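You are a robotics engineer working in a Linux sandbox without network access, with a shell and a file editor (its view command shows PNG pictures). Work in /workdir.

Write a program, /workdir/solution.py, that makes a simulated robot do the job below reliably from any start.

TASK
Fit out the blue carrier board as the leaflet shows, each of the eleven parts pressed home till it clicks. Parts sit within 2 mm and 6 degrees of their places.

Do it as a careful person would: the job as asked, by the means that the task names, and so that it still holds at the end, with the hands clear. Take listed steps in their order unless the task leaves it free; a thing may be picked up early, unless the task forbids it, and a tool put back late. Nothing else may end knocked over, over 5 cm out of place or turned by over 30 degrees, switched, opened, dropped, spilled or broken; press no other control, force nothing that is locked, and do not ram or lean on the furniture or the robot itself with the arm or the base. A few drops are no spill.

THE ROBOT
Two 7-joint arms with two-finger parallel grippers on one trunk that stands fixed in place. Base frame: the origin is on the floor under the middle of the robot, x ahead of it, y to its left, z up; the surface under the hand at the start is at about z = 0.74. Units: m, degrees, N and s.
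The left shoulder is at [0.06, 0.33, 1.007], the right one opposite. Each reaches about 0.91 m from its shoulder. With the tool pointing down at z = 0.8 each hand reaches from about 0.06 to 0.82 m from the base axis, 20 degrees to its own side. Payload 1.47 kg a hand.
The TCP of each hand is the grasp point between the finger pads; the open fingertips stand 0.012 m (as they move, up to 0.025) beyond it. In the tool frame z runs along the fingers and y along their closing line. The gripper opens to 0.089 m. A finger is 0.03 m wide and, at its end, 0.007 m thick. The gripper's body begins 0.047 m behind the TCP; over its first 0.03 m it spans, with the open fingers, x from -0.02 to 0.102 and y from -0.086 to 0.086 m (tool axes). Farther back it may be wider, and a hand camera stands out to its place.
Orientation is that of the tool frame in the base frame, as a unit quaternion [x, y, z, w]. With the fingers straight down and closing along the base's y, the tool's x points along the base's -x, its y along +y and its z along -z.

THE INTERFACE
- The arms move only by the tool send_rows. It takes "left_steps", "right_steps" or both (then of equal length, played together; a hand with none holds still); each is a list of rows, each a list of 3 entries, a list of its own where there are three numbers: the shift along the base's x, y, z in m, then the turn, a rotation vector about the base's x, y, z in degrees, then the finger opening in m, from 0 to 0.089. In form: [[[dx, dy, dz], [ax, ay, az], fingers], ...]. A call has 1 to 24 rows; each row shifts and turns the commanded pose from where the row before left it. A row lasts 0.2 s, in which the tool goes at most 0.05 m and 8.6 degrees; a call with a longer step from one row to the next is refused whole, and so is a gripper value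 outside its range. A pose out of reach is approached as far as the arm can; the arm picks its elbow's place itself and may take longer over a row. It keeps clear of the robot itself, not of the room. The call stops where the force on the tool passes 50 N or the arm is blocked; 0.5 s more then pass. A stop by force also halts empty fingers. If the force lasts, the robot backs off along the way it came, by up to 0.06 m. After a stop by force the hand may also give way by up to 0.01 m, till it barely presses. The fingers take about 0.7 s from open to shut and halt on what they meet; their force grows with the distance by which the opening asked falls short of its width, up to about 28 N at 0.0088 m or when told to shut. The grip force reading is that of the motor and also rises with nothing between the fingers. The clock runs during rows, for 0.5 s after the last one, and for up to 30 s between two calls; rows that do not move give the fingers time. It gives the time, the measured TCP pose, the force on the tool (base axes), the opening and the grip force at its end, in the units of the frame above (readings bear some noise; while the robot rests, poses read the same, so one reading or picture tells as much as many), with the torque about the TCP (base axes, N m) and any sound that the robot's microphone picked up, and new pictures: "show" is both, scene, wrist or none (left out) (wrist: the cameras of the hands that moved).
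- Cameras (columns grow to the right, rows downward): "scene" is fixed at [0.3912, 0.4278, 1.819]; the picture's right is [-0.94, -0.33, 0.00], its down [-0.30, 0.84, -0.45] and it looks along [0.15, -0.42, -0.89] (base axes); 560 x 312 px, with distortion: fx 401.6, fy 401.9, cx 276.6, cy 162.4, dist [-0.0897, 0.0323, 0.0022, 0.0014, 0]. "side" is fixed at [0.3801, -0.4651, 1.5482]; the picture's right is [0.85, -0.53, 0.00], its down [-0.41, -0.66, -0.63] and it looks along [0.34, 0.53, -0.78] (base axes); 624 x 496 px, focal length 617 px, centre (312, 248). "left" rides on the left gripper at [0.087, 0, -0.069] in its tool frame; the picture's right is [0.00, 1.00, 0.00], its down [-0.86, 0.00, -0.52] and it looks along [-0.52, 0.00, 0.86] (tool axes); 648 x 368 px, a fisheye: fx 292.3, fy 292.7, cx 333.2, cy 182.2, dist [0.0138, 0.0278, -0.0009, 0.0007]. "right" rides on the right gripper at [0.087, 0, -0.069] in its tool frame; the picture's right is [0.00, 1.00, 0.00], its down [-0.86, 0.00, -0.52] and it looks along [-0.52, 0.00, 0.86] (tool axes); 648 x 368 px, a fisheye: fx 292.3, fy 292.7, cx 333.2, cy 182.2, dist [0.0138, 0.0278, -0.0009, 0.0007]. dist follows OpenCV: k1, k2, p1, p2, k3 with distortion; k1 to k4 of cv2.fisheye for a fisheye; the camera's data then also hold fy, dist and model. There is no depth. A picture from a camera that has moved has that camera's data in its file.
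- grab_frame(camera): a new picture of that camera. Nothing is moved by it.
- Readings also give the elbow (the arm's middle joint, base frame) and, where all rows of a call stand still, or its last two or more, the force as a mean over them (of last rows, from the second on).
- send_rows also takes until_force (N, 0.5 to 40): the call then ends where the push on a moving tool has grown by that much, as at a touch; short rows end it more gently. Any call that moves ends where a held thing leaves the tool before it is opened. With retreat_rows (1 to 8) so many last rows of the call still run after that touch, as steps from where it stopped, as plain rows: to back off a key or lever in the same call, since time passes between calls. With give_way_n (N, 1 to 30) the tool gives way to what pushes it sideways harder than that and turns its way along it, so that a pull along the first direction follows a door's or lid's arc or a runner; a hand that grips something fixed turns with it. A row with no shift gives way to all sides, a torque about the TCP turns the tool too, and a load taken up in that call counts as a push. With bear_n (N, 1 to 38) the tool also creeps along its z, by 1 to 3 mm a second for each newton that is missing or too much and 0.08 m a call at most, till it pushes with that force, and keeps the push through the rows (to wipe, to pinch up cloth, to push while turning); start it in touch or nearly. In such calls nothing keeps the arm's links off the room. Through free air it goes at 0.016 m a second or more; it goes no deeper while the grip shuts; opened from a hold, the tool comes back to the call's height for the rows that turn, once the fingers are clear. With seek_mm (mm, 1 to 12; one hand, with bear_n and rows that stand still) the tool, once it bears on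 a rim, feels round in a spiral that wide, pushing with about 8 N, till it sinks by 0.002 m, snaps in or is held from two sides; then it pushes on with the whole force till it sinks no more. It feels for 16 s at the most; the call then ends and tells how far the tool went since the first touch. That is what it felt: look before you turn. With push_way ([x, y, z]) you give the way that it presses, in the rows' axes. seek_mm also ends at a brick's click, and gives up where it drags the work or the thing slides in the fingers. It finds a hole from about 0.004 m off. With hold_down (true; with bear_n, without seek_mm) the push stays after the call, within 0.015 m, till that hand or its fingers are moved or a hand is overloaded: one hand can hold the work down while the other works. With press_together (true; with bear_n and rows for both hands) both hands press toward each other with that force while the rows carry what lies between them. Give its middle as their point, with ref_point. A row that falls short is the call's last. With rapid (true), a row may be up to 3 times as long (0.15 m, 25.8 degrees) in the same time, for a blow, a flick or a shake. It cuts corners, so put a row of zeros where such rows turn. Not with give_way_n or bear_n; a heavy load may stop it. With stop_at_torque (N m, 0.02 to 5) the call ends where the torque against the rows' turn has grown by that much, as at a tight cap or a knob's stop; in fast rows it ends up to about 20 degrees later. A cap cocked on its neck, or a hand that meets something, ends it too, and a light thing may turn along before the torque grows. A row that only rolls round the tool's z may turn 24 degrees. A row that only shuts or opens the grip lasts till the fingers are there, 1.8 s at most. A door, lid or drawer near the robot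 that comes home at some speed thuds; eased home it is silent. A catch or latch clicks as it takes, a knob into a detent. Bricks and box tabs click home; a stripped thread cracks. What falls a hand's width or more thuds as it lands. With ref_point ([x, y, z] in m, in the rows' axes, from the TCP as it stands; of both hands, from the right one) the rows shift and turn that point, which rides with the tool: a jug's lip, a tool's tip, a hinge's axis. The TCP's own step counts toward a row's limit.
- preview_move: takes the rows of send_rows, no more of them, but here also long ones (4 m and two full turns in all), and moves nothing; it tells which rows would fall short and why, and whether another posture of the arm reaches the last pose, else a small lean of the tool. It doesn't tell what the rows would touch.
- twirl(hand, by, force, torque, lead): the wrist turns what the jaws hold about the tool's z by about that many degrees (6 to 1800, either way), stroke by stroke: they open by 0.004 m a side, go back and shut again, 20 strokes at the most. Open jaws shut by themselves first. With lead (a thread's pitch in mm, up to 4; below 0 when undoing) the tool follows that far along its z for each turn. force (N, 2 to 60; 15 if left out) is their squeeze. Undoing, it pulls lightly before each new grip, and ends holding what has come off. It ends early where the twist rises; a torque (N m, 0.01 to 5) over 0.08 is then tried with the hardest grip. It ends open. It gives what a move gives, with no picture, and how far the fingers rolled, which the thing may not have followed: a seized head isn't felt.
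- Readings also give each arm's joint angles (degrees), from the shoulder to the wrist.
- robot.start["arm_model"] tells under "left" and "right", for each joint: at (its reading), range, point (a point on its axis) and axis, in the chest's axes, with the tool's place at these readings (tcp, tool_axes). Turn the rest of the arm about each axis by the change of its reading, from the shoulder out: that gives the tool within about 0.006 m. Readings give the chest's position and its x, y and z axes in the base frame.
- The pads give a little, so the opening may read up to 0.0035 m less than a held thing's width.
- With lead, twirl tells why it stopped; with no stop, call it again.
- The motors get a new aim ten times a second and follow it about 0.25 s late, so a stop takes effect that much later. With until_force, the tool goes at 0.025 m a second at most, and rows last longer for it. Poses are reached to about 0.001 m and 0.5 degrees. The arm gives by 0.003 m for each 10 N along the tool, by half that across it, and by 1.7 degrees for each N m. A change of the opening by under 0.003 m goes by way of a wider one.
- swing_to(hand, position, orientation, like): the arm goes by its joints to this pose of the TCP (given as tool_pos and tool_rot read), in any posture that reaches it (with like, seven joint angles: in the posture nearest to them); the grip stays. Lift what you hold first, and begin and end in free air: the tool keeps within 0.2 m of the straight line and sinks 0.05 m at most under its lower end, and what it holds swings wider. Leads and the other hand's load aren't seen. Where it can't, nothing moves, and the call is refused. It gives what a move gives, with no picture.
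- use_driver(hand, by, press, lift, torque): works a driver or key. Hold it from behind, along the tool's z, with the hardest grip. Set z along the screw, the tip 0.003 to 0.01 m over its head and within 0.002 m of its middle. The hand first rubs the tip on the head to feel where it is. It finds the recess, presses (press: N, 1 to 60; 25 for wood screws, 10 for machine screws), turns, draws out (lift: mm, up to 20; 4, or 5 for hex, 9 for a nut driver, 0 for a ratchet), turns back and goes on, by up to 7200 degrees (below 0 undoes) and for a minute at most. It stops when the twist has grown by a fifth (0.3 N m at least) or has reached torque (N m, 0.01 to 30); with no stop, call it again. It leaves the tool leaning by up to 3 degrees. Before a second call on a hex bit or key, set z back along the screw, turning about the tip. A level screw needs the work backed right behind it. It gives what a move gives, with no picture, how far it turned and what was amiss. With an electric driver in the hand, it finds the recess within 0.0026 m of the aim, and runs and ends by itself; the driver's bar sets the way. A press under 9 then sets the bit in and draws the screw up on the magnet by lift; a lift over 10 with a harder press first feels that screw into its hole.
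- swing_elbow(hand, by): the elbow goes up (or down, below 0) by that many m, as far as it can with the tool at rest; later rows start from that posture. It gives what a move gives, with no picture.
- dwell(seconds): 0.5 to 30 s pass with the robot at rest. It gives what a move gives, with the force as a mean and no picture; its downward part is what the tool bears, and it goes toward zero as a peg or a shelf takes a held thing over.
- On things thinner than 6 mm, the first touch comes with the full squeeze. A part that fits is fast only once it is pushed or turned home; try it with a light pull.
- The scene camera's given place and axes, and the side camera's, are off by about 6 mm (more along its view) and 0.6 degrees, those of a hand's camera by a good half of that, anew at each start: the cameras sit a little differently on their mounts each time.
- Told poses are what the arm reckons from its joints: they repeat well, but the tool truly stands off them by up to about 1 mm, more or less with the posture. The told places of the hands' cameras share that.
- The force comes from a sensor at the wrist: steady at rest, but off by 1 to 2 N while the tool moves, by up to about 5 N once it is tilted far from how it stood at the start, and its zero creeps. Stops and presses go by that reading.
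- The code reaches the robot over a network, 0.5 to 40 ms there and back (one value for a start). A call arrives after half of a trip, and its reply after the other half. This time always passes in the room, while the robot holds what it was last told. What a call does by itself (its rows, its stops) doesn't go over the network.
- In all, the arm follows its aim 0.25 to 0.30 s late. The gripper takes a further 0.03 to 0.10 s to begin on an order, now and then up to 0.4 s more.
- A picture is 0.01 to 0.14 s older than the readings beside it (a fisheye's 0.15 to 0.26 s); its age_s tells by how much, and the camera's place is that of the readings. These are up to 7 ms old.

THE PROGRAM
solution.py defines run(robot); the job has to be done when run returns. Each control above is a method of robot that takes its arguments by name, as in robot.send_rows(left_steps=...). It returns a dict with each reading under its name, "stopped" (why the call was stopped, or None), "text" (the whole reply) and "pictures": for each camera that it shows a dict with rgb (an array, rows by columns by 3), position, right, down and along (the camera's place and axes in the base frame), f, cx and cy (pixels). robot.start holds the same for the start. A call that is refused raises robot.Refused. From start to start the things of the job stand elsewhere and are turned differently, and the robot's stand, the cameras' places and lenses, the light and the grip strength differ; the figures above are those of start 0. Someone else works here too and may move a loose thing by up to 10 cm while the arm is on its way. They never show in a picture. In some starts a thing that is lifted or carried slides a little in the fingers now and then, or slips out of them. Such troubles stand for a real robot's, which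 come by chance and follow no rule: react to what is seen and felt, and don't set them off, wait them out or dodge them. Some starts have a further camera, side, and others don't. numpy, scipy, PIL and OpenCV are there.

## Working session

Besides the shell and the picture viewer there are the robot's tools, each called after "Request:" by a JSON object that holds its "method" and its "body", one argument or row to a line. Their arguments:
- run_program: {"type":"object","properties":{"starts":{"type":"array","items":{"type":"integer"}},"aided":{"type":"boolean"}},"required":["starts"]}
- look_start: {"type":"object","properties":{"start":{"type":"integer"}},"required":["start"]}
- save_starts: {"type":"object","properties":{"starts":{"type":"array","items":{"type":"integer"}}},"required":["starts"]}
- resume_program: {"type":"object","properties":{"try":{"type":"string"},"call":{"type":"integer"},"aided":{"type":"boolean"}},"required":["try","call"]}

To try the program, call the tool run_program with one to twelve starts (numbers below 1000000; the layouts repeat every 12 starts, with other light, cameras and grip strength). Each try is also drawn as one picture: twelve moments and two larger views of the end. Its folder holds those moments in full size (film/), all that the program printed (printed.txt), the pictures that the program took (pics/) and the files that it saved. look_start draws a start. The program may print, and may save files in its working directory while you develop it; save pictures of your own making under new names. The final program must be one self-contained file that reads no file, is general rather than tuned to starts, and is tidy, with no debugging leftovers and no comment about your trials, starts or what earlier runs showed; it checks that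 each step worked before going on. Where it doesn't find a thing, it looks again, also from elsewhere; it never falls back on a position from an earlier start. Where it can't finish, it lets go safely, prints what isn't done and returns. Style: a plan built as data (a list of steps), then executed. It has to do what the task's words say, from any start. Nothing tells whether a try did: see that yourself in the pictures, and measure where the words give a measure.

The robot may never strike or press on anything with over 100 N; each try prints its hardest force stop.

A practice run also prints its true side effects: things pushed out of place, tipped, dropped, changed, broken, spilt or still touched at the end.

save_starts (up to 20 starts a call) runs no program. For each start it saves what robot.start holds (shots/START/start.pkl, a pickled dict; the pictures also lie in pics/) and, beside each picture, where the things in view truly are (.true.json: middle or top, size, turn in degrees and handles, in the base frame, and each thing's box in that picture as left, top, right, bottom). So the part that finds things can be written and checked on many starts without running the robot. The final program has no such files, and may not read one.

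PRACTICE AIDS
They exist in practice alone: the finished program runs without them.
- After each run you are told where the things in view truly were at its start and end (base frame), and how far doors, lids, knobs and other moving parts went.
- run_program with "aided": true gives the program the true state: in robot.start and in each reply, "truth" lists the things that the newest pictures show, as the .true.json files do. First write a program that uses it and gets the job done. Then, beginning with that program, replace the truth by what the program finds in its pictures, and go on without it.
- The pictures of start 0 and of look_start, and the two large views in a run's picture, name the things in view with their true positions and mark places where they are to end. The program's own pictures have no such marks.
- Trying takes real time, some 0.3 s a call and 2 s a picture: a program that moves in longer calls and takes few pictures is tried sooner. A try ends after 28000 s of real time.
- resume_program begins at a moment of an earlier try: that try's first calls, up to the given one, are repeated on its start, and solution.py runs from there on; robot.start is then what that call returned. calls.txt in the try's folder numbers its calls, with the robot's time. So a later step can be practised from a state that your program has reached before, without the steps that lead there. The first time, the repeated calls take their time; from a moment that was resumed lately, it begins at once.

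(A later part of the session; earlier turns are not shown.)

```bash
cd /workdir; cat src/40_arm.py src/55_grips.py
```

```text
# ---------------------------------------------------------------- the arms

JOINT_STIFFNESS = np.array([1500, 1500, 1000, 1000, 1000, 800, 800])
WIDE_OPEN, HOVER, CLEAR_HEIGHT = 0.089, 0.055, TABLE_HEIGHT + 0.095


class Linkage:
    """Forward and closed-form inverse kinematics of one arm, whose joints turn about z and y in turn."""

    def __init__(self, start, side):
        model = start["arm_model"][side]
        self.limits = np.radians(model["range"])
        T, points, axes = pose(start["chest position"]), [], []
        for point, axis, angle in zip(np.array(model["point"]), unit(np.array(model["axis"])), np.radians(model["at"])):
            points.append(carry(T, point))
            axes.append(T[:3, :3] @ axis)
            T = T @ pose(point, spin(axis, -angle)) @ pose(-point)
        tool = T @ pose(model["tcp"], np.array(model["tool_axes"]).T)
        self.signs = np.round(np.sum(axes, 1))
        self.shoulder, self.rest = points[0], np.round(tool[:3, :3])
        self.upper, self.fore, self.hand = (v * [1, 0, 1] for v in (
            points[3] - points[0], points[4] - points[3], tool[:3, 3] - points[4]))
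        self.span = np.linalg.norm(self.upper) + np.linalg.norm(self.fore)

    def tool(self, joints):
        R, place = np.eye(3), self.shoulder
        for index, angle in enumerate(joints * self.signs):
            R = R @ spin(EY if index % 2 else EZ, angle)
            place = place + R @ {2: self.upper, 3: self.fore, 5: self.hand}.get(index, np.zeros(3))
        return pose(place, R @ self.rest)

    def postures(self, T, slack=0.006):
        """Joint angles that reach the pose with some slack, and how awkward each set is."""
        def turns(axes, *angles):
            return Rotation.from_euler(axes, np.column_stack(angles)).as_matrix()

        def pitch(v):
            return np.arctan2(v[..., 0], v[..., 2])

        roll = np.tile(np.arange(-168, 169, 3) * DEG, 2)
        flipped = np.arange(len(roll)) >= len(roll) // 2
        wrist_axes = T[:3, :3] @ self.rest.T @ turns("Z", -roll)
        reach = T[:3, 3] - wrist_axes @ self.hand - self.shoulder
        length = np.linalg.norm(reach, axis=1)
        upper, fore = np.linalg.norm(self.upper), np.linalg.norm(self.fore)
        elbow = (np.arccos(((length ** 2 - upper ** 2 - fore ** 2) / (2 * upper * fore)).clip(-1, 1))
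                 + pitch(self.upper) - pitch(self.fore))
        in_fore = turns("Y", -elbow) @ self.upper + self.fore
        in_wrist = np.einsum("nij,ni->nj", wrist_axes, reach)
        sine = -in_wrist[:, 1] / in_fore[:, 0]
        forearm = np.arcsin(sine.clip(-1, 1))
        forearm = np.where(flipped, np.copysign(np.pi, forearm) - forearm, forearm)
        wrist = np.arctan2(np.cos(forearm) * in_fore[:, 0], in_fore[:, 2]) - pitch(in_wrist)
        wrist = (wrist + np.pi) % (2 * np.pi) - np.pi
        R = wrist_axes @ turns("YZY", -wrist, -forearm, -elbow)
        first = np.column_stack([np.arctan2(R[:, 1, 2], R[:, 0, 2]), np.arccos(R[:, 2, 2].clip(-1, 1)),
                                 np.arctan2(R[:, 2, 1], -R[:, 2, 0])])
        back = np.abs(first[:, 2]) > np.pi / 2
        first[back] = first[back] * [1, -1, 1] - np.copysign(np.pi, first[back]) * [1, 0, 1]
        joints = np.column_stack([first, elbow, forearm, wrist, roll]) * self.signs
        room = np.minimum(joints - self.limits[:, 0], self.limits[:, 1] - joints).min(1)
        good = (length < self.span - slack) & (np.abs(sine) < 1) & (room > 6 * DEG)
        awkward = (0.5 * first[:, 2] ** 2 + 0.3 * forearm ** 2 + 0.3 * (first[:, 0] - np.arctan2(reach[:, 1], reach[:, 0])) ** 2
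                   + 5 * (0.45 - room).clip(0) + 20 * (0.03 - (R @ self.upper)[:, 2]).clip(0)
                   + 20 * (-0.12 - reach[:, 2]).clip(0) + 20 * (length - self.span + 0.03).clip(0))
        return joints[good], awkward[good]

    def posture(self, T, near, pull=0.15):
        """The best joint angles for the pose, drawn toward some others, and their cost; or None."""
        joints, awkward = self.postures(T)
        if not len(joints):
            return None
        cost = awkward + pull * np.linalg.norm(joints - near, axis=1)
        return joints[cost.argmin()], cost.min()

    def give(self, joints):
        """How the tool shifts and turns for each newton and newton metre on it."""
        T = self.tool(joints)
        slopes = np.column_stack([difference(T, self.tool(joints + 1e-5 * e)) / 1e-5 for e in np.eye(7)])
        return slopes / JOINT_STIFFNESS @ slopes.T


def between(A, B, step=0.04, turn=8.0):
    """The poses after A on the straight way to B."""
    length, angle = gap(A, B)
    count = int(max(1, np.ceil(length / step), np.ceil(angle / turn)))
    return [nudged(A, difference(A, B) * k / count) for k in range(1, count + 1)]


def aimed(place, yaw=0.0, lean=0.0):
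    """A tool pose pointing down, turned by yaw, with its tips leant away from the robot."""
    return pose(place, spin(-EY, lean * DEG) @ spin(EZ, yaw * DEG) @ DOWN)


class Arm:
    """One arm: what it reads and holds, and its plain moves."""

    def __init__(self, robot, side):
        self.robot, self.side, self.sign = robot, side, 1 if side == "left" else -1
        self.linkage, self.lens = Linkage(robot.start, side), Lens()
        self.offsets, self.asked, self.heard = [np.zeros(3)], WIDE_OPEN, []
        self.part, self.held, self.grip = None, None, None
        self.note(robot.start)
        self.aim = self.reading

    def note(self, reply):
        self.reading = pose(reply[f"{self.side}_tool_pos"], Rotation.from_quat(reply[f"{self.side}_tool_rot"]).as_matrix())
        self.opening = reply[f"{self.side}_grip_width"]
        self.force = np.array(reply[f"{self.side}_wrist_force"])
        self.joints = np.radians(reply[f"{self.side}_joint angles"])
        self.heard += [line for line in reply["text"].splitlines() if line.startswith("heard")]
        if reply["stopped"]:
            self.aim = self.reading
        if self.part and self.opening < self.grip.width - 2.5 * MM:
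            raise Trouble(f"the {self.part.name} slipped in the fingers")
        return reply["stopped"]

    def common(self, T):
        """A pose of the arm's own reckoning in the common frame."""
        return self.lens.frame @ shifted(T, np.mean(self.offsets[-12:], 0))

    def own(self, T):
        return shifted(inverse(self.lens.frame) @ T, -np.mean(self.offsets[-12:], 0))

    @property
    def tool(self):
        return self.common(self.reading)

    def send(self, steps, **options):
        """Plays rows of shift and turn; returns why they were stopped, if they were."""
        for first in range(0, len(steps), 24):
            rows = []
            for v in steps[first:first + 24]:
                self.aim = nudged(self.aim, v)
                rows.append([v[:3].tolist(), (v[3:] / DEG).tolist(), float(self.asked)])
            stopped = self.note(self.robot.send_rows(**{f"{self.side}_steps": rows}, **options))
            if stopped:
                return stopped
        return None

    def follow(self, path, **options):
        path = [self.aim] + [self.own(T) for T in path]
        return self.send([difference(a, b) for a, b in zip(path, path[1:])], **options)

    def move(self, *goals, step=0.04):
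        """Goes straight through each goal in turn, in free air."""
        path = [self.tool]
        for goal in goals:
            if not coincide(path[-1], goal, 0.2 * MM, 0.2):
                path += between(path[-1], goal, step)
        stopped = self.follow(path[1:])
        if not coincide(self.aim, self.reading, 2.5 * MM, 1.5):
            self.aim = self.reading
        if stopped:
            raise Trouble(f"the {self.side} arm was stopped: {stopped}")

    def feel(self, goal, slow=0.008):
        """Goes to the goal till it touches something, and over the last stretch gently; tells whether it touched."""
        length = gap(self.tool, goal)[0]
        near = nudged(goal, difference(goal, self.tool) * min(1.0, slow / length))
        path = between(self.tool, near, 0.005, 3) if length > slow else []
        return self.follow(path + between(near, goal, 0.002, 3), until_force=3.5) is not None

    def creep(self, goal, way, step):
        """Comes to the goal in short steps with rests, which keep it on its line, till it touches; gives the unloaded force."""
        self.rest()
        unloaded = self.force
        for _ in range(30):
            left = difference(self.tool, goal)[:3]
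            ahead = -left @ way
            if ahead < 0.6 * MM or (self.force - unloaded) @ way > 1.5:
                break
            self.send([np.r_[0.7 * (left + ahead * way) - min(step, ahead) * way, 0, 0, 0], np.zeros(6), np.zeros(6)])
        return unloaded

    def fingers(self, opening):
        self.asked = min(opening, WIDE_OPEN)
        self.send([np.zeros(6)])

    def rest(self, seconds=0.5):
        self.note(self.robot.dwell(seconds=seconds))

    def look(self):
        if self.part is None and abs(self.asked - self.opening) > 2 * MM:
            self.fingers(self.asked)
        self.rest()
        view = View(self.robot.grab_frame(camera=self.side)["pictures"][self.side], self.opening, self.lens)
        self.offsets.append((view.told @ inverse(CAMERA) - self.reading)[:3, 3])
        return view

    def strain(self, T, near=None, pull=0.15):
        """The cost of the best posture for a pose; infinite where there is none."""
        return (self.linkage.posture(T, self.joints if near is None else near, pull) or (None, np.inf))[1]

    def effort(self, T, way=EZ):
        """How awkward it is to come to a pose along a way; infinite where that cannot be done."""
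        there = self.linkage.posture(T, self.joints, 0.0)
        before = there and self.linkage.posture(shifted(T, way * HOVER), there[0], 3.0)
        return there[1] if before and np.abs(before[0] - there[0]).max() < 45 * DEG else np.inf

    def detour(self, T):
        """What it costs to turn the hand afresh when it already stands over a pose."""
        length, angle = gap(self.tool, T)
        return 3.0 * (length < 0.08 and angle > 20)

    def hand(self, step=0):
        return Shape(finger_boxes(self.opening) + PALM, step)

    def lowest(self, poses):
        """The lowest point of the hand and of what it holds, over some poses."""
        corners = self.hand().corners
        if self.part:
            corners = np.r_[corners, carry(self.held, self.part.shape.corners)]
        return min(carry(T, corners)[:, 2].min() for T in poses)

    def inward(self, T):
        return unit((self.linkage.shoulder - T[:3, 3]) * [1, 1, 0])

    def raised(self, T, extra=0.0):
        """The pose lifted clear of the bench, and drawn toward the shoulder as far as that needs."""
        T = shifted(T, EZ * (max(0.0, CLEAR_HEIGHT - self.lowest([T])) + extra))
        nearer = (shifted(T, self.inward(T) * back) for back in np.arange(0, 0.1, 0.01))
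        return next((there for there in nearer if len(self.linkage.postures(there)[0])), T)

    def aside(self, near):
        """The pose in which the hand waits out of the way, turned to suit some joint angles."""
        poses = [aimed((0.32, self.sign * 0.46, TABLE_HEIGHT + 0.24), yaw) for yaw in range(0, 360, 30)]
        return min(poses, key=lambda T: self.strain(T, near, 0.5))

    def swing(self, goal, near):
        """Rises, goes by its joints to a place over the goal and comes down; tells whether there was a way."""
        ways = []
        for extras in sorted(itertools.product((0.005, 0.035, 0.075, 0.12), repeat=2), key=sum):
            tops = [self.raised(T, extra) for T, extra in zip((self.tool, goal), extras)]
            ends = [shifted(T, EX * min(0.0, 0.66 - T[0, 3])) for T in tops]
            joints = [(self.linkage.posture(T, like, 3.0) or [like])[0] for T, like in zip(ends, (self.joints, near))]
            path = [self.linkage.tool(angles) for angles in np.linspace(*joints, 14)]
            sag = min(T[2, 3] for T in ends) - min(T[2, 3] for T in path)
            ways.append((max(0.0, sag - 0.04) + 3 * max(0.0, CLEAR_HEIGHT - self.lowest(path)), tops, ends, joints))
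            if ways[-1][0] == 0:
                break
        _, tops, ends, joints = min(ways, key=lambda way: way[0])
        if gap(self.tool, ends[0])[0] > 3 * MM:
            self.move(tops[0], ends[0])
        end = self.own(ends[1])
        try:
            reply = self.robot.swing_to(hand=self.side, position=end[:3, 3].tolist(), like=(joints[1] / DEG).tolist(),
                                        orientation=Rotation.from_matrix(end[:3, :3]).as_quat().tolist())
        except self.robot.Refused:
            return False
        self.aim = end
        if self.note(reply):
            raise Trouble(f"the {self.side} arm was stopped: {reply['stopped']}")
        if gap(ends[1], goal)[0] > 0.1 * MM:
            self.move(tops[1], goal)
        return True

    def travel(self, goal):
        """Goes up, across and down to a goal; by a swing where the posture has to change much, if need be by way of the side."""
        posture = self.linkage.posture(goal, self.joints)
        if not posture:
            raise Trouble(f"the {self.side} arm cannot reach {goal[:3, 3].round(2)}")
        if np.abs(posture[0] - self.joints).max() < 60 * DEG:
            close = coincide(self.tool, goal, 0.02, 10)
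            self.move(*([] if close else [self.raised(self.tool), self.raised(goal)]), goal)
            if coincide(self.tool, goal, 0.005, 2):
                return
        if self.swing(goal, posture[0]):
            return
        for near in (self.joints, posture[0]):
            via = self.aside(near)
            self.swing(via, self.linkage.posture(via, near, 0.5)[0])
        if not self.swing(goal, posture[0]):
            raise Trouble(f"the {self.side} arm finds no way to {goal[:3, 3].round(2)}")


# ---------------------------------------------------------------- choosing grips

@dataclass
class Grip:
    """The tool's pose and the way that the hand comes in by, both in the frame of the part."""
    tool: np.ndarray
    way: np.ndarray
    width: float
    opening: float
    cost: float
    arm: Arm = None
    purpose: str = None


def hand_room(width, opening, slack):
    """The room that a hand needs while its fingers close from an opening to a width."""
    swept = [(np.minimum(a[0], b[0]), np.maximum(a[1], b[1])) for a, b in zip(finger_boxes(width), finger_boxes(opening))]
    swept += [np.array(b[:2]) for b in PALM]
    return Shape([(low - margin, high + margin, "unknown") for low, high in swept
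                  for margin in [slack if high[2] > 0 else 3.0]], 0)


def skyline(scene, clutter, centre, reach=0.13, cell=2.5 * MM):
    """The highest points of a scene and of the clutter round a place."""
    points = np.concatenate([clutter] + [carry(T, np.r_[shape.corners, shape.edges, shape.faces]) for shape, T in scene])
    points = points[np.linalg.norm(points[:, :2] - centre[:2], axis=1) < reach]
    points = points[np.argsort(-points[:, 2])]
    return points[np.unique(np.floor(points[:, :2] / cell), axis=0, return_index=True)[1]]


def tool_axes(closing, up, lean=0.0, skew=0.0):
    """A hand that comes from above, closes along one axis, and is leant about that axis or skewed about the other."""
    return spin(up, skew * DEG) @ spin(closing, lean * DEG) @ np.column_stack([np.cross(up, closing), closing, -up])


class Site:
    """A part at some pose with what stands round it, and the grips that leave the hand free there."""

    def __init__(self, part, T, scene, bench):
        self.part, self.pose, self.scene, self.bench, self.slack = part, T, scene, bench, 1.0
        clutter = bench.clutter[part.body.clearance(carry(inverse(T), bench.clutter)) > 3 * MM]
        self.points = carry(inverse(T), skyline(scene, clutter, T[:3, 3]))
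        axis = np.abs(T[2, :3]).argmax()
        self.up = np.eye(3)[axis] * np.sign(T[2, axis])
        self.level = [sign * e for e in np.delete(np.eye(3), axis, 0) for sign in (1, -1)]
        self.size, self.underside = np.ptp(part.body.bounds, axis=0), (part.body.corners @ self.up).min()

    def grip(self, axes, way, slide, play, floor):
        """The deepest grip with the tool slid along its x, and the patch of the part that the pads then cover."""
        shape, body = self.part.shape, self.part.body
        tool = pose(body.middle + axes[:, 0] * slide, axes)
        local = carry(inverse(tool), shape.edges)
        between_pads = local[np.abs(local[:, 0]) < 16 * MM, 1]
        if len(between_pads) < 2 or np.ptp(between_pads) + 2 * play > WIDE_OPEN:
            return None, []
        width, tool = np.ptp(between_pads), tool @ pose(EY * (between_pads.min() + between_pads.max()) / 2)
        room = hand_room(width, width + 2 * play, self.slack)
        corners = carry(tool, room.corners)
        depth = min(room.headroom(carry(inverse(tool), self.points), way @ axes),
                    ((corners @ self.up).min() - floor) / (way @ self.up),
                    (carry(self.pose, corners)[:, 2].min() - self.bench.table) / (self.pose[2, :3] @ way))
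        tool = shifted(tool, -way * depth)
        face = carry(inverse(tool), self.part.sections[np.abs(axes[:, 1]).argmax()])
        patch = face[(np.abs(face[:, 0]) < 14.5 * MM) & (face[:, 2] < tip_length(width) - 0.5 * MM)]
        return Grip(tool, way, width, width + 2 * play, 0.0), carry(tool, patch)

    def repeats(self, grip):
        """How often a grip like this one has missed here before."""
        return sum(gap(T, self.pose)[0] < 0.01 and abs(missed.opening - grip.opening) < 3 * MM
                   and abs((T @ missed.tool)[:3, 1] @ (self.pose @ grip.tool)[:3, 1]) > 0.99 for T, missed in self.part.misses)

    def best(self, purpose, arms, aims, slides, floor, judge, goals=()):
        """The cheapest grip that an arm reaches here and at one of the goals; an aim is (cost, axes, way)."""
        best = None
        for cost, axes, way in sorted(aims, key=lambda aim: aim[0]):
            if best and cost + 0.3 > best.cost:
                break
            rough = self.pose @ pose(self.part.body.middle - axes[:, 2] * 0.02, axes)
            if all(arm.effort(rough, self.pose[:3, :3] @ way) == np.inf for arm in arms):
                continue
            grips = []
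            for slide, play in itertools.product(slides, (7 * MM, 4 * MM, 2 * MM)):
                grip, patch = self.grip(axes, way, slide, play, floor)
                if len(patch) >= 12:
                    grip.cost = (cost + judge(patch.mean(0) - self.part.body.middle) + 2 * MM / play + 30 / len(patch)
                                 + 5 * abs(slide) + 0.6 * self.repeats(grip))
                    grips.append(grip)
            if grips:
                grip = min(grips, key=lambda g: g.cost)
                efforts = [arm.effort(self.pose @ grip.tool, self.pose[:3, :3] @ way) + arm.detour(self.pose @ grip.tool)
                           + min((arm.effort(goal @ grip.tool) for goal in goals), default=0.0) for arm in arms]
                grip.cost, grip.arm, grip.purpose = grip.cost + 0.5 * min(efforts), arms[int(np.argmin(efforts))], purpose
                if grip.cost < (best.cost if best else np.inf):
                    best = grip
        return best

    def fitting_grip(self, arms):
        """A grip from above on the part's flat faces, by which it can be pressed into its seat."""
        if self.pose[2, 2] < 0.9:
            return None
        seat = self.bench.seat(self.part)
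        self.points = np.r_[self.points, carry(inverse(seat), skyline(self.scene, self.bench.clutter, seat[:3, 3]))]
        aims = [((lean / 20) ** 2, tool_axes(closing, EZ, lean), EZ) for closing in self.level
                for lean in range(-32, 33, 8) if self.size @ np.abs(closing) < self.size[:2].min() + 2 * MM]
        return self.best("press_home", arms, aims, np.arange(-9, 10, 3) * MM, self.part.tips, lambda off: 100 * np.hypot(*off[:2]), self.part.alike(seat))

    def giving_grip(self, arms):
        """A square grip on a part that lies, with the camera toward its contacts and its top left for the other hand."""
        if self.up[2]:
            return None
        closing = np.cross(self.up, EZ)
        wide = self.size @ np.abs(closing) > 40 * MM
        slides = np.arange(-12, 19, 3) * MM if wide else self.part.body.middle[2] - self.part.tips + np.array([17, 18]) * MM
        return self.best("hand_over", arms, [(0.0, tool_axes(closing, self.up), self.up)], slides, self.underside, lambda off: 60 * abs(off[2] + 3 * MM))

    def route(self, arms):
        """The grip by which the part goes to its seat, directly or by way of the other hand; or None."""
        return self.fitting_grip(arms) or self.giving_grip(arms)

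    def any_grip(self, arms):
        """A grip that serves to move the part to a better place; where room is short, it is sought more finely."""
        leans = (45, -45) if self.up[2] < 0 else (0, 15, -15, 30, -30, 45, -45)
        for self.slack, skews, step in ((1.0, (0, 12, -12, 24, -24), 3), (0.4, (0, 4, -4, 8, -8, 18, -18), 1.5)):
            aims = [((lean / 30) ** 2 + (skew / 15) ** 2 + 2 * abs(closing[2]), axes, -axes[:, 2])
                    for closing in self.level for lean in leans for skew in skews
                    for axes in [tool_axes(closing, self.up, lean, skew)]]
            grip = self.best("put_down", arms, aims, np.arange(-27, 28, step) * MM, self.underside,
                             lambda off: 60 * np.linalg.norm(np.cross(off, self.up)))
            if grip and grip.cost < 5:
                break
        return grip
```

```bash
cd /workdir; cat src/50_bench.py
```

```text
# ---------------------------------------------------------------- calibration

def fit_mount(views):
    """Fits a camera's mount to the edges of its own fingers."""
    fingers, lens = Shape(finger_boxes(views[0].opening), 2), views[0].lens
    outlines, tries = [Outline(view, fingers, view.tool, []) for view in views], []

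    def locate(v):
        return [inverse(CAMERA @ twist(v))] * len(views)

    for shift in itertools.product((-5, 0, 5), (-5, 0, 5), (-13, -6.5, 0, 6.5, 13)):
        mount = adjust(outlines, locate, np.r_[shift, 0, 0, 0] * MM, spread((3.5, 3.5, 6), 0.3), (8, 6, 4, 3, 2))
        tries.append((sum(outline.support(locate(mount)[0])[0] for outline in outlines), mount))
    lens.mount = max(tries, key=lambda entry: entry[0])[1]


def calibrate(views, board):
    """Fits one camera's mount and the board's pose together; gives that pose and how well it agrees."""
    fingers, lens = Shape(finger_boxes(views[0].opening), 2), views[0].lens
    deviations = np.r_[spread((3.5, 3.5, 6), 0.5), spread((8, 8, 3), (0.15, 0.15, 3)), np.tile(spread(0.2, 0.06), len(views))]
    values = np.r_[lens.mount, np.zeros(len(deviations) - 6)]

    def locate(v):
        on_board = [inverse(nudged(view.told, v[12 + 6 * k:18 + 6 * k]) @ twist(v[:6])) @ nudged(board, v[6:12])
                    for k, view in enumerate(views)]
        return on_board + [inverse(CAMERA @ twist(v[:6]))] * len(views)

    for reaches in ((8, 6, 4), (4, 3, 2), (2, 1.5)):
        outlines = [Outline(view, BOARD, nudged(board, values[6:12]), view.scene) for view in views]
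        outlines += [Outline(view, fingers, view.tool, []) for view in views]
        values = adjust(outlines, locate, values, deviations, reaches)
        lens.mount = values[:6]
    for view, offset in zip(views, values[12:].reshape(-1, 6)):
        view.offset = offset
    found, due = sum(outline.support(local) for outline, local in zip(outlines[:len(views)], locate(values)))
    return nudged(board, values[6:12]), found / due


# ---------------------------------------------------------------- what is known of the bench

SIDES_UP = [turned(EX, 90), turned(EX, -90), pose(), turned(EX, 180), turned(EY, 90), turned(EY, -90)]
LOOSE, SETTLED, STANDING = spread((2, 2, 1), (4, 4, 5)), spread((2, 2, 0.5), (1.5, 1.5, 5)), spread((1.5, 1.5, 0.2), (1, 1, 2))
NO_MATCH = Match(None, 0.0, 0.0, 0.0)


def levelled(T):
    return pose(T[:3, 3], spin(EZ, np.arctan2(T[1, 0], T[0, 0])))


def resting(shape, T, floor):
    """The pose raised or lowered till the shape touches a level floor."""
    return shifted(T, EZ * (floor - carry(T, shape.corners)[:, 2].min()))


def best_of(matches):
    return max(matches, key=lambda match: match.evidence, default=NO_MATCH)


class Bench:
    """The board, the holders, the tall things nearby and the parts, as far as they have been seen."""

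    def __init__(self):
        self.parts = make_parts()
        self.table, self.board, self.holders, self.tall = TABLE_HEIGHT, None, {}, []
        self.clutter, self.first_views, self.first_scene = np.zeros((0, 3)), [], []

    def scene(self, but=None):
        return ([(BOARD, self.board)] + list(self.holders.items()) + self.tall
                + [(p.shape, p.pose) for p in self.parts.values() if p.pose is not None and p is not but])

    def seat(self, part):
        return self.board @ part.seat

    def find_board(self, views):
        chart = Chart(views, [], (0.58, 0), 0.4, 3 * MM)
        guesses = chart.search(BOARD, [pose(EZ * (self.table + BOARD_HEIGHT))], range(0, 360, 3), count=3)
        best = best_of(fit(views, BOARD, T @ turned(EZ, turn), [], spread((8, 8, 4), (0.5, 0.5, 3)), (10, 7, 5, 3, 2))
                       for T in guesses for turn in (0, 180))
        self.board = levelled(best.pose) if best.merit > 0.17 else None
        return self.board is not None

    def register(self, groups):
        """Calibrates each hand's views and brings both arms into one frame, with the board level in it."""
        boards = []
        for views in groups:
            views[0].lens.frame = pose()
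            board, agreement = calibrate(views, self.board)
            if agreement < 0.4:
                raise Trouble("the board's edges do not agree between the views")
            boards.append(board)
        self.board = levelled(nudged(boards[0], difference(*boards) / 2))
        self.table = self.board[2, 3] - BOARD_HEIGHT
        for views, board in zip(groups, boards):
            views[0].lens.frame = self.board @ inverse(board)

    def find_things(self, shape, stance, yaws, views, chart, others, enough=0.17):
        """Matches for something that stands on the table, clear of the others, with the best first."""
        guesses = chart.search(shape, [shifted(stance, EZ * self.table)], yaws, count=16,
                               allowed=lambda T: not self.clashes(shape, T, others))
        matches = [fit(self.best_views(views, shape, T, others), shape, T, others, spread((8, 8, 0.3), (0.1, 0.1, 3)), (10, 7, 5, 3, 2))
                   for T in guesses]
        return sorted((match for match in matches if match.merit > enough), key=lambda match: -match.merit)

    def find_holders(self, views, chart):
        """Places the holders that the views show."""
        for shape in HOLDERS:
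            others = [(BOARD, self.board)] + [thing for thing in self.holders.items() if thing[0] is not shape]
            for match in self.find_things(shape, pose(), range(0, 180, 2), views, chart, others)[:1]:
                self.holders[shape] = match.pose

    def find_tall_things(self, views, chart):
        """Places the leaflet on its stand and the cases, which face the robot and which the hands have to keep off."""
        for shape, stance, most, enough in ((LEAFLET, pose(EZ * 5 * MM) @ turned(EY, 30), 1, 0.17), (CASE, pose(), 2, 0.21)):
            matches = self.find_things(shape, stance, range(-20, 21), views, chart, self.scene(), enough)
            self.tall += [(shape, match.pose) for match in matches[:most]]

    def find_clutter(self, views):
        """Points where the views agree on something coloured or dark that is none of the known things."""
        marks = []
        for view in views:
            shades = view.shades(view.image)
            stuff = (np.linalg.norm(shades @ TINT, axis=2) > 0.3) | (shades.mean(2) < -1.0)
            marks.append(np.where(stuff, 1, -4) * (view.free_range(view.scene + self.scene()) > 8))
        ticks = np.arange(-0.36, 0.36, 2.5 * MM)
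        points = np.array(list(itertools.product(ticks, ticks, [-BOARD_HEIGHT])))
        points, tops = carry(self.board, points[UNDER_BOARD.clearance(points) > 0.013]), []
        for layer in range(12):
            points = points + EZ * 3 * MM
            filled = sum(ndimage.map_coordinates(mark, view.project(points).T[::-1], order=0) for view, mark in zip(views, marks)) >= 2
            tops.append(points[~filled & (layer > 0)])
            points = points[filled]
        self.clutter = np.concatenate(tops + [points])

    def remember(self, views):
        """Keeps the first views and what they showed, to tell the parts from other things later."""
        self.first_views, self.first_scene = views, self.scene()
        for part in self.parts.values():
            part.first = None if part.pose is None else self.refine(part, views, part.pose)

    def stood_there(self, part, match):
        """Whether a match is some other thing, which the first views show there while they show the part elsewhere."""
        shape = part.shape
        if (not part.first or min(part.first.merit, match.merit) < 0.08 or self.seated(part, match.pose)
                or within_reach(shape, part.first.pose, carry(match.pose, shape.middle), shape.radius)):
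            return False
        others = [thing for thing in self.first_scene if thing[0] is not shape]
        before = fit(self.best_views(self.first_views, shape, match.pose, others), shape, match.pose, others, LOOSE, (3, 2, 1.5))
        return before.merit > 0.3 * match.merit and before.evidence < part.first.evidence

    def clashes(self, shape, T, others):
        """Whether the body of a shape would lie inside the table or another thing."""
        points = carry(T, shape.faces[shape.faces[:, 2] >= 0][::3])
        points += 0.15 * (points.mean(0) - points)
        return (points[:, 2].min() < self.table - 0.003
                or any((other.clearance(carry(inverse(at), points)) < -0.0005).mean() > 0.1
                       for other, at in [(UNDER_BOARD, self.board)] + others if within_reach(other, at, points[0], shape.radius * 2)))

    @staticmethod
    def best_views(views, shape, T, others, count=4):
        """The views that show most of a shape."""
        points = carry(T, shape.faces[::max(1, len(shape.faces) // 25)])
        worth = []
        for view in views:
            distance = np.linalg.norm(points - view.eye, axis=1)
            clear = trace(view.scene + others, view.eye, points)[0] > distance - 0.003
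            worth.append((clear * view.inside(view.project(points)) * np.abs(view.eye[2] - points[:, 2]) / distance ** 3).sum())
        return [views[k] for k in np.argsort(worth)[::-1][:count] if worth[k] > 0.2 * max(worth)]

    def in_holder(self, T):
        return T[2, 2] > 0.99 and abs(T[2, 3] - self.table - HOLDER_HEIGHT) < 0.002

    def settled(self, part, T):
        """The pose laid flat on the table or stood upright in its holder, if it nearly is so."""
        flat = aligned(T, part.body.middle, EZ)
        if self.in_holder(T):
            return shifted(flat, EZ * (self.table + HOLDER_HEIGHT - flat[2, 3]))
        lying = resting(part.shape, flat, self.table)
        points = carry(shifted(lying, EZ * 0.6 * MM), part.shape.edges)
        propped = any(shape.clearance(carry(inverse(at), points)).min() < -0.4 * MM for shape, at in self.scene(part))
        return lying if gap(T, flat)[1] < (4 if propped else 10) and abs(lying[2, 3] - flat[2, 3]) < 2.5 * MM else T

    def seated(self, part, T):
        """Whether a part that has clicked is still seen in its seat."""
        return part.clicked and any(np.all(np.abs(difference(seat, T)) < spread((2.5, 2.5, 4.5), 7)) for seat in part.alike(self.seat(part)))

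    def confirm(self, part, views, seat):
        """Whether the views show the part in its seat; if not, its place counts as unknown."""
        ways = [seat @ T for T in part.turns if T[2, 2] > 0] if part.reversible else [seat]
        match = best_of(self.refine(part, views, T, spread((0.3, 0.3, 2), (1, 2, 0.5))) for T in ways)
        print(f"  {part.name} seated: {match.edges:.2f} {match.colour:.2f}", match.merit and (difference(seat, match.pose) / spread(1, 1)).round(1))  # dev
        part.home = match.merit > 0.08 and self.seated(part, match.pose)
        part.pose, part.last = seat if part.home else None, seat
        return part.home

    def refine(self, part, views, T, deviations=LOOSE):
        others = self.scene(part)
        close = len(views) == 1
        views = self.best_views(views, part.shape, T, others)
        match = fit(views, part.shape, T, others, STANDING if self.in_holder(T) else deviations, (4, 3, 2, 1.5), close)
        if any(colour_agreement(views, kin.shape, match.pose, others) > match.colour for kin in self.parts.values()
               if kin is not part and match.merit > 0.08 and np.array_equal(kin.shape.low, part.shape.low)):
            return NO_MATCH
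        match.colour *= 0.75 ** min(2, sum(gap(match.pose, missed)[0] < 0.01 for missed, _ in part.misses))
        return NO_MATCH if self.clashes(part.shape, match.pose, others) else match

    def polish(self, part, views, match, deviations=LOOSE):
        """The best of a match and its look-alikes: the part turned over, turned round, or shifted by one of its ribs."""
        alikes = [T for T in part.turns if T[2, 2] > 0 or not self.in_holder(match.pose)]
        alikes += [pose(EX * x) for x in (-part.rib, part.rib) if x]
        for _ in range(4):
            rival = best_of(self.refine(part, views, match.pose @ T, deviations) for T in alikes)
            if rival.evidence <= 1.02 * match.evidence:
                break
            match = rival
        return match

    def glance(self, part, view):
        """The part's pose in one close view, or None; a weak match counts only if it bears out what was known."""
        plain = self.refine(part, [view], part.pose, SETTLED)
        if not plain.merit:
            return None
        best = self.polish(part, [view], plain, SETTLED)
        print(f"  seen from above: {plain.edges:.2f} {plain.colour:.2f} {best.edges:.2f} {best.colour:.2f}", (difference(part.pose, best.pose) / spread(1, 1)).round(1))  # dev
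        if best.edges > 0.5 and min(best.merit / plain.merit, best.evidence / plain.evidence) > 1.1:
            return self.settled(part, best.pose)
        if coincide(part.pose, plain.pose, 3 * MM, 5):
            credible = plain.merit > 0.08 or plain.edges > 0.25
        else:
            credible = plain.merit > 0.08 and plain.edges > 0.48
        return self.settled(part, plain.pose) if credible else None

    def guesses(self, part, chart):
        """Batches of poses that a part may have, likeliest first, each with the evidence that settles the matter."""
        def allowed(T):
            return not self.clashes(part.shape, T, self.scene(part))

        def on_chart(stances, floor):
            return chart.search(part.shape, [resting(part.shape, T, floor) for T in stances], range(0, 360, 6), count=8, allowed=allowed)

        if part.last is not None:
            yield [part.last] + [shifted(self.seat(part), EZ * rise) for rise in (0, 0.003, 0.006)], 0.27
        if part.slotted:
            slots = [T @ pose((x * MM, y * MM, HOLDER_HEIGHT)) for shape, T in self.holders.items() for x in HOLDERS[shape] for y in (-21, 21)]
            yield [T @ turned(EZ, yaw) for T in slots for yaw in (0, 180) if allowed(T)], 0.13
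            yield chart.search(part.shape, [pose(EZ * (self.table + HOLDER_HEIGHT))], range(0, 360, 4), allowed=allowed), 0.22
        usual = [SIDES_UP[k] for k in part.stances]
        leaning, steep = ([turned(axis, angle) @ T for T in usual for axis in (EX, EY) for angle in (-tilt, tilt)] for tilt in (25, 55))
        unusual = [T for k, T in enumerate(SIDES_UP) if k not in part.stances]
        for height, stances in ((0, usual), (0, leaning), (0, unusual), (BOARD_HEIGHT, usual + leaning + unusual),
                                (HOLDER_HEIGHT, usual), (BOARD_HEIGHT + 0.009, usual), (0, steep)):
            yield on_chart(stances, self.table + height), 0.33

    def find(self, part, views, chart):
        """The best match for a part in a holder or on the chart."""
        best = NO_MATCH
        for guesses, enough in self.guesses(part, chart):
            matches = [self.refine(part, views, T) for T in guesses]
            matches = sorted((match for match in matches if not self.stood_there(part, match)), key=lambda match: -match.evidence)
            matches = [self.polish(part, views, match) for match in matches[:2] if match.evidence > max(0.05, 0.75 * matches[0].evidence)]
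            best = best_of([best] + [match for match in matches if not self.stood_there(part, match)])
            if best.evidence > enough:
                break
        return best
```

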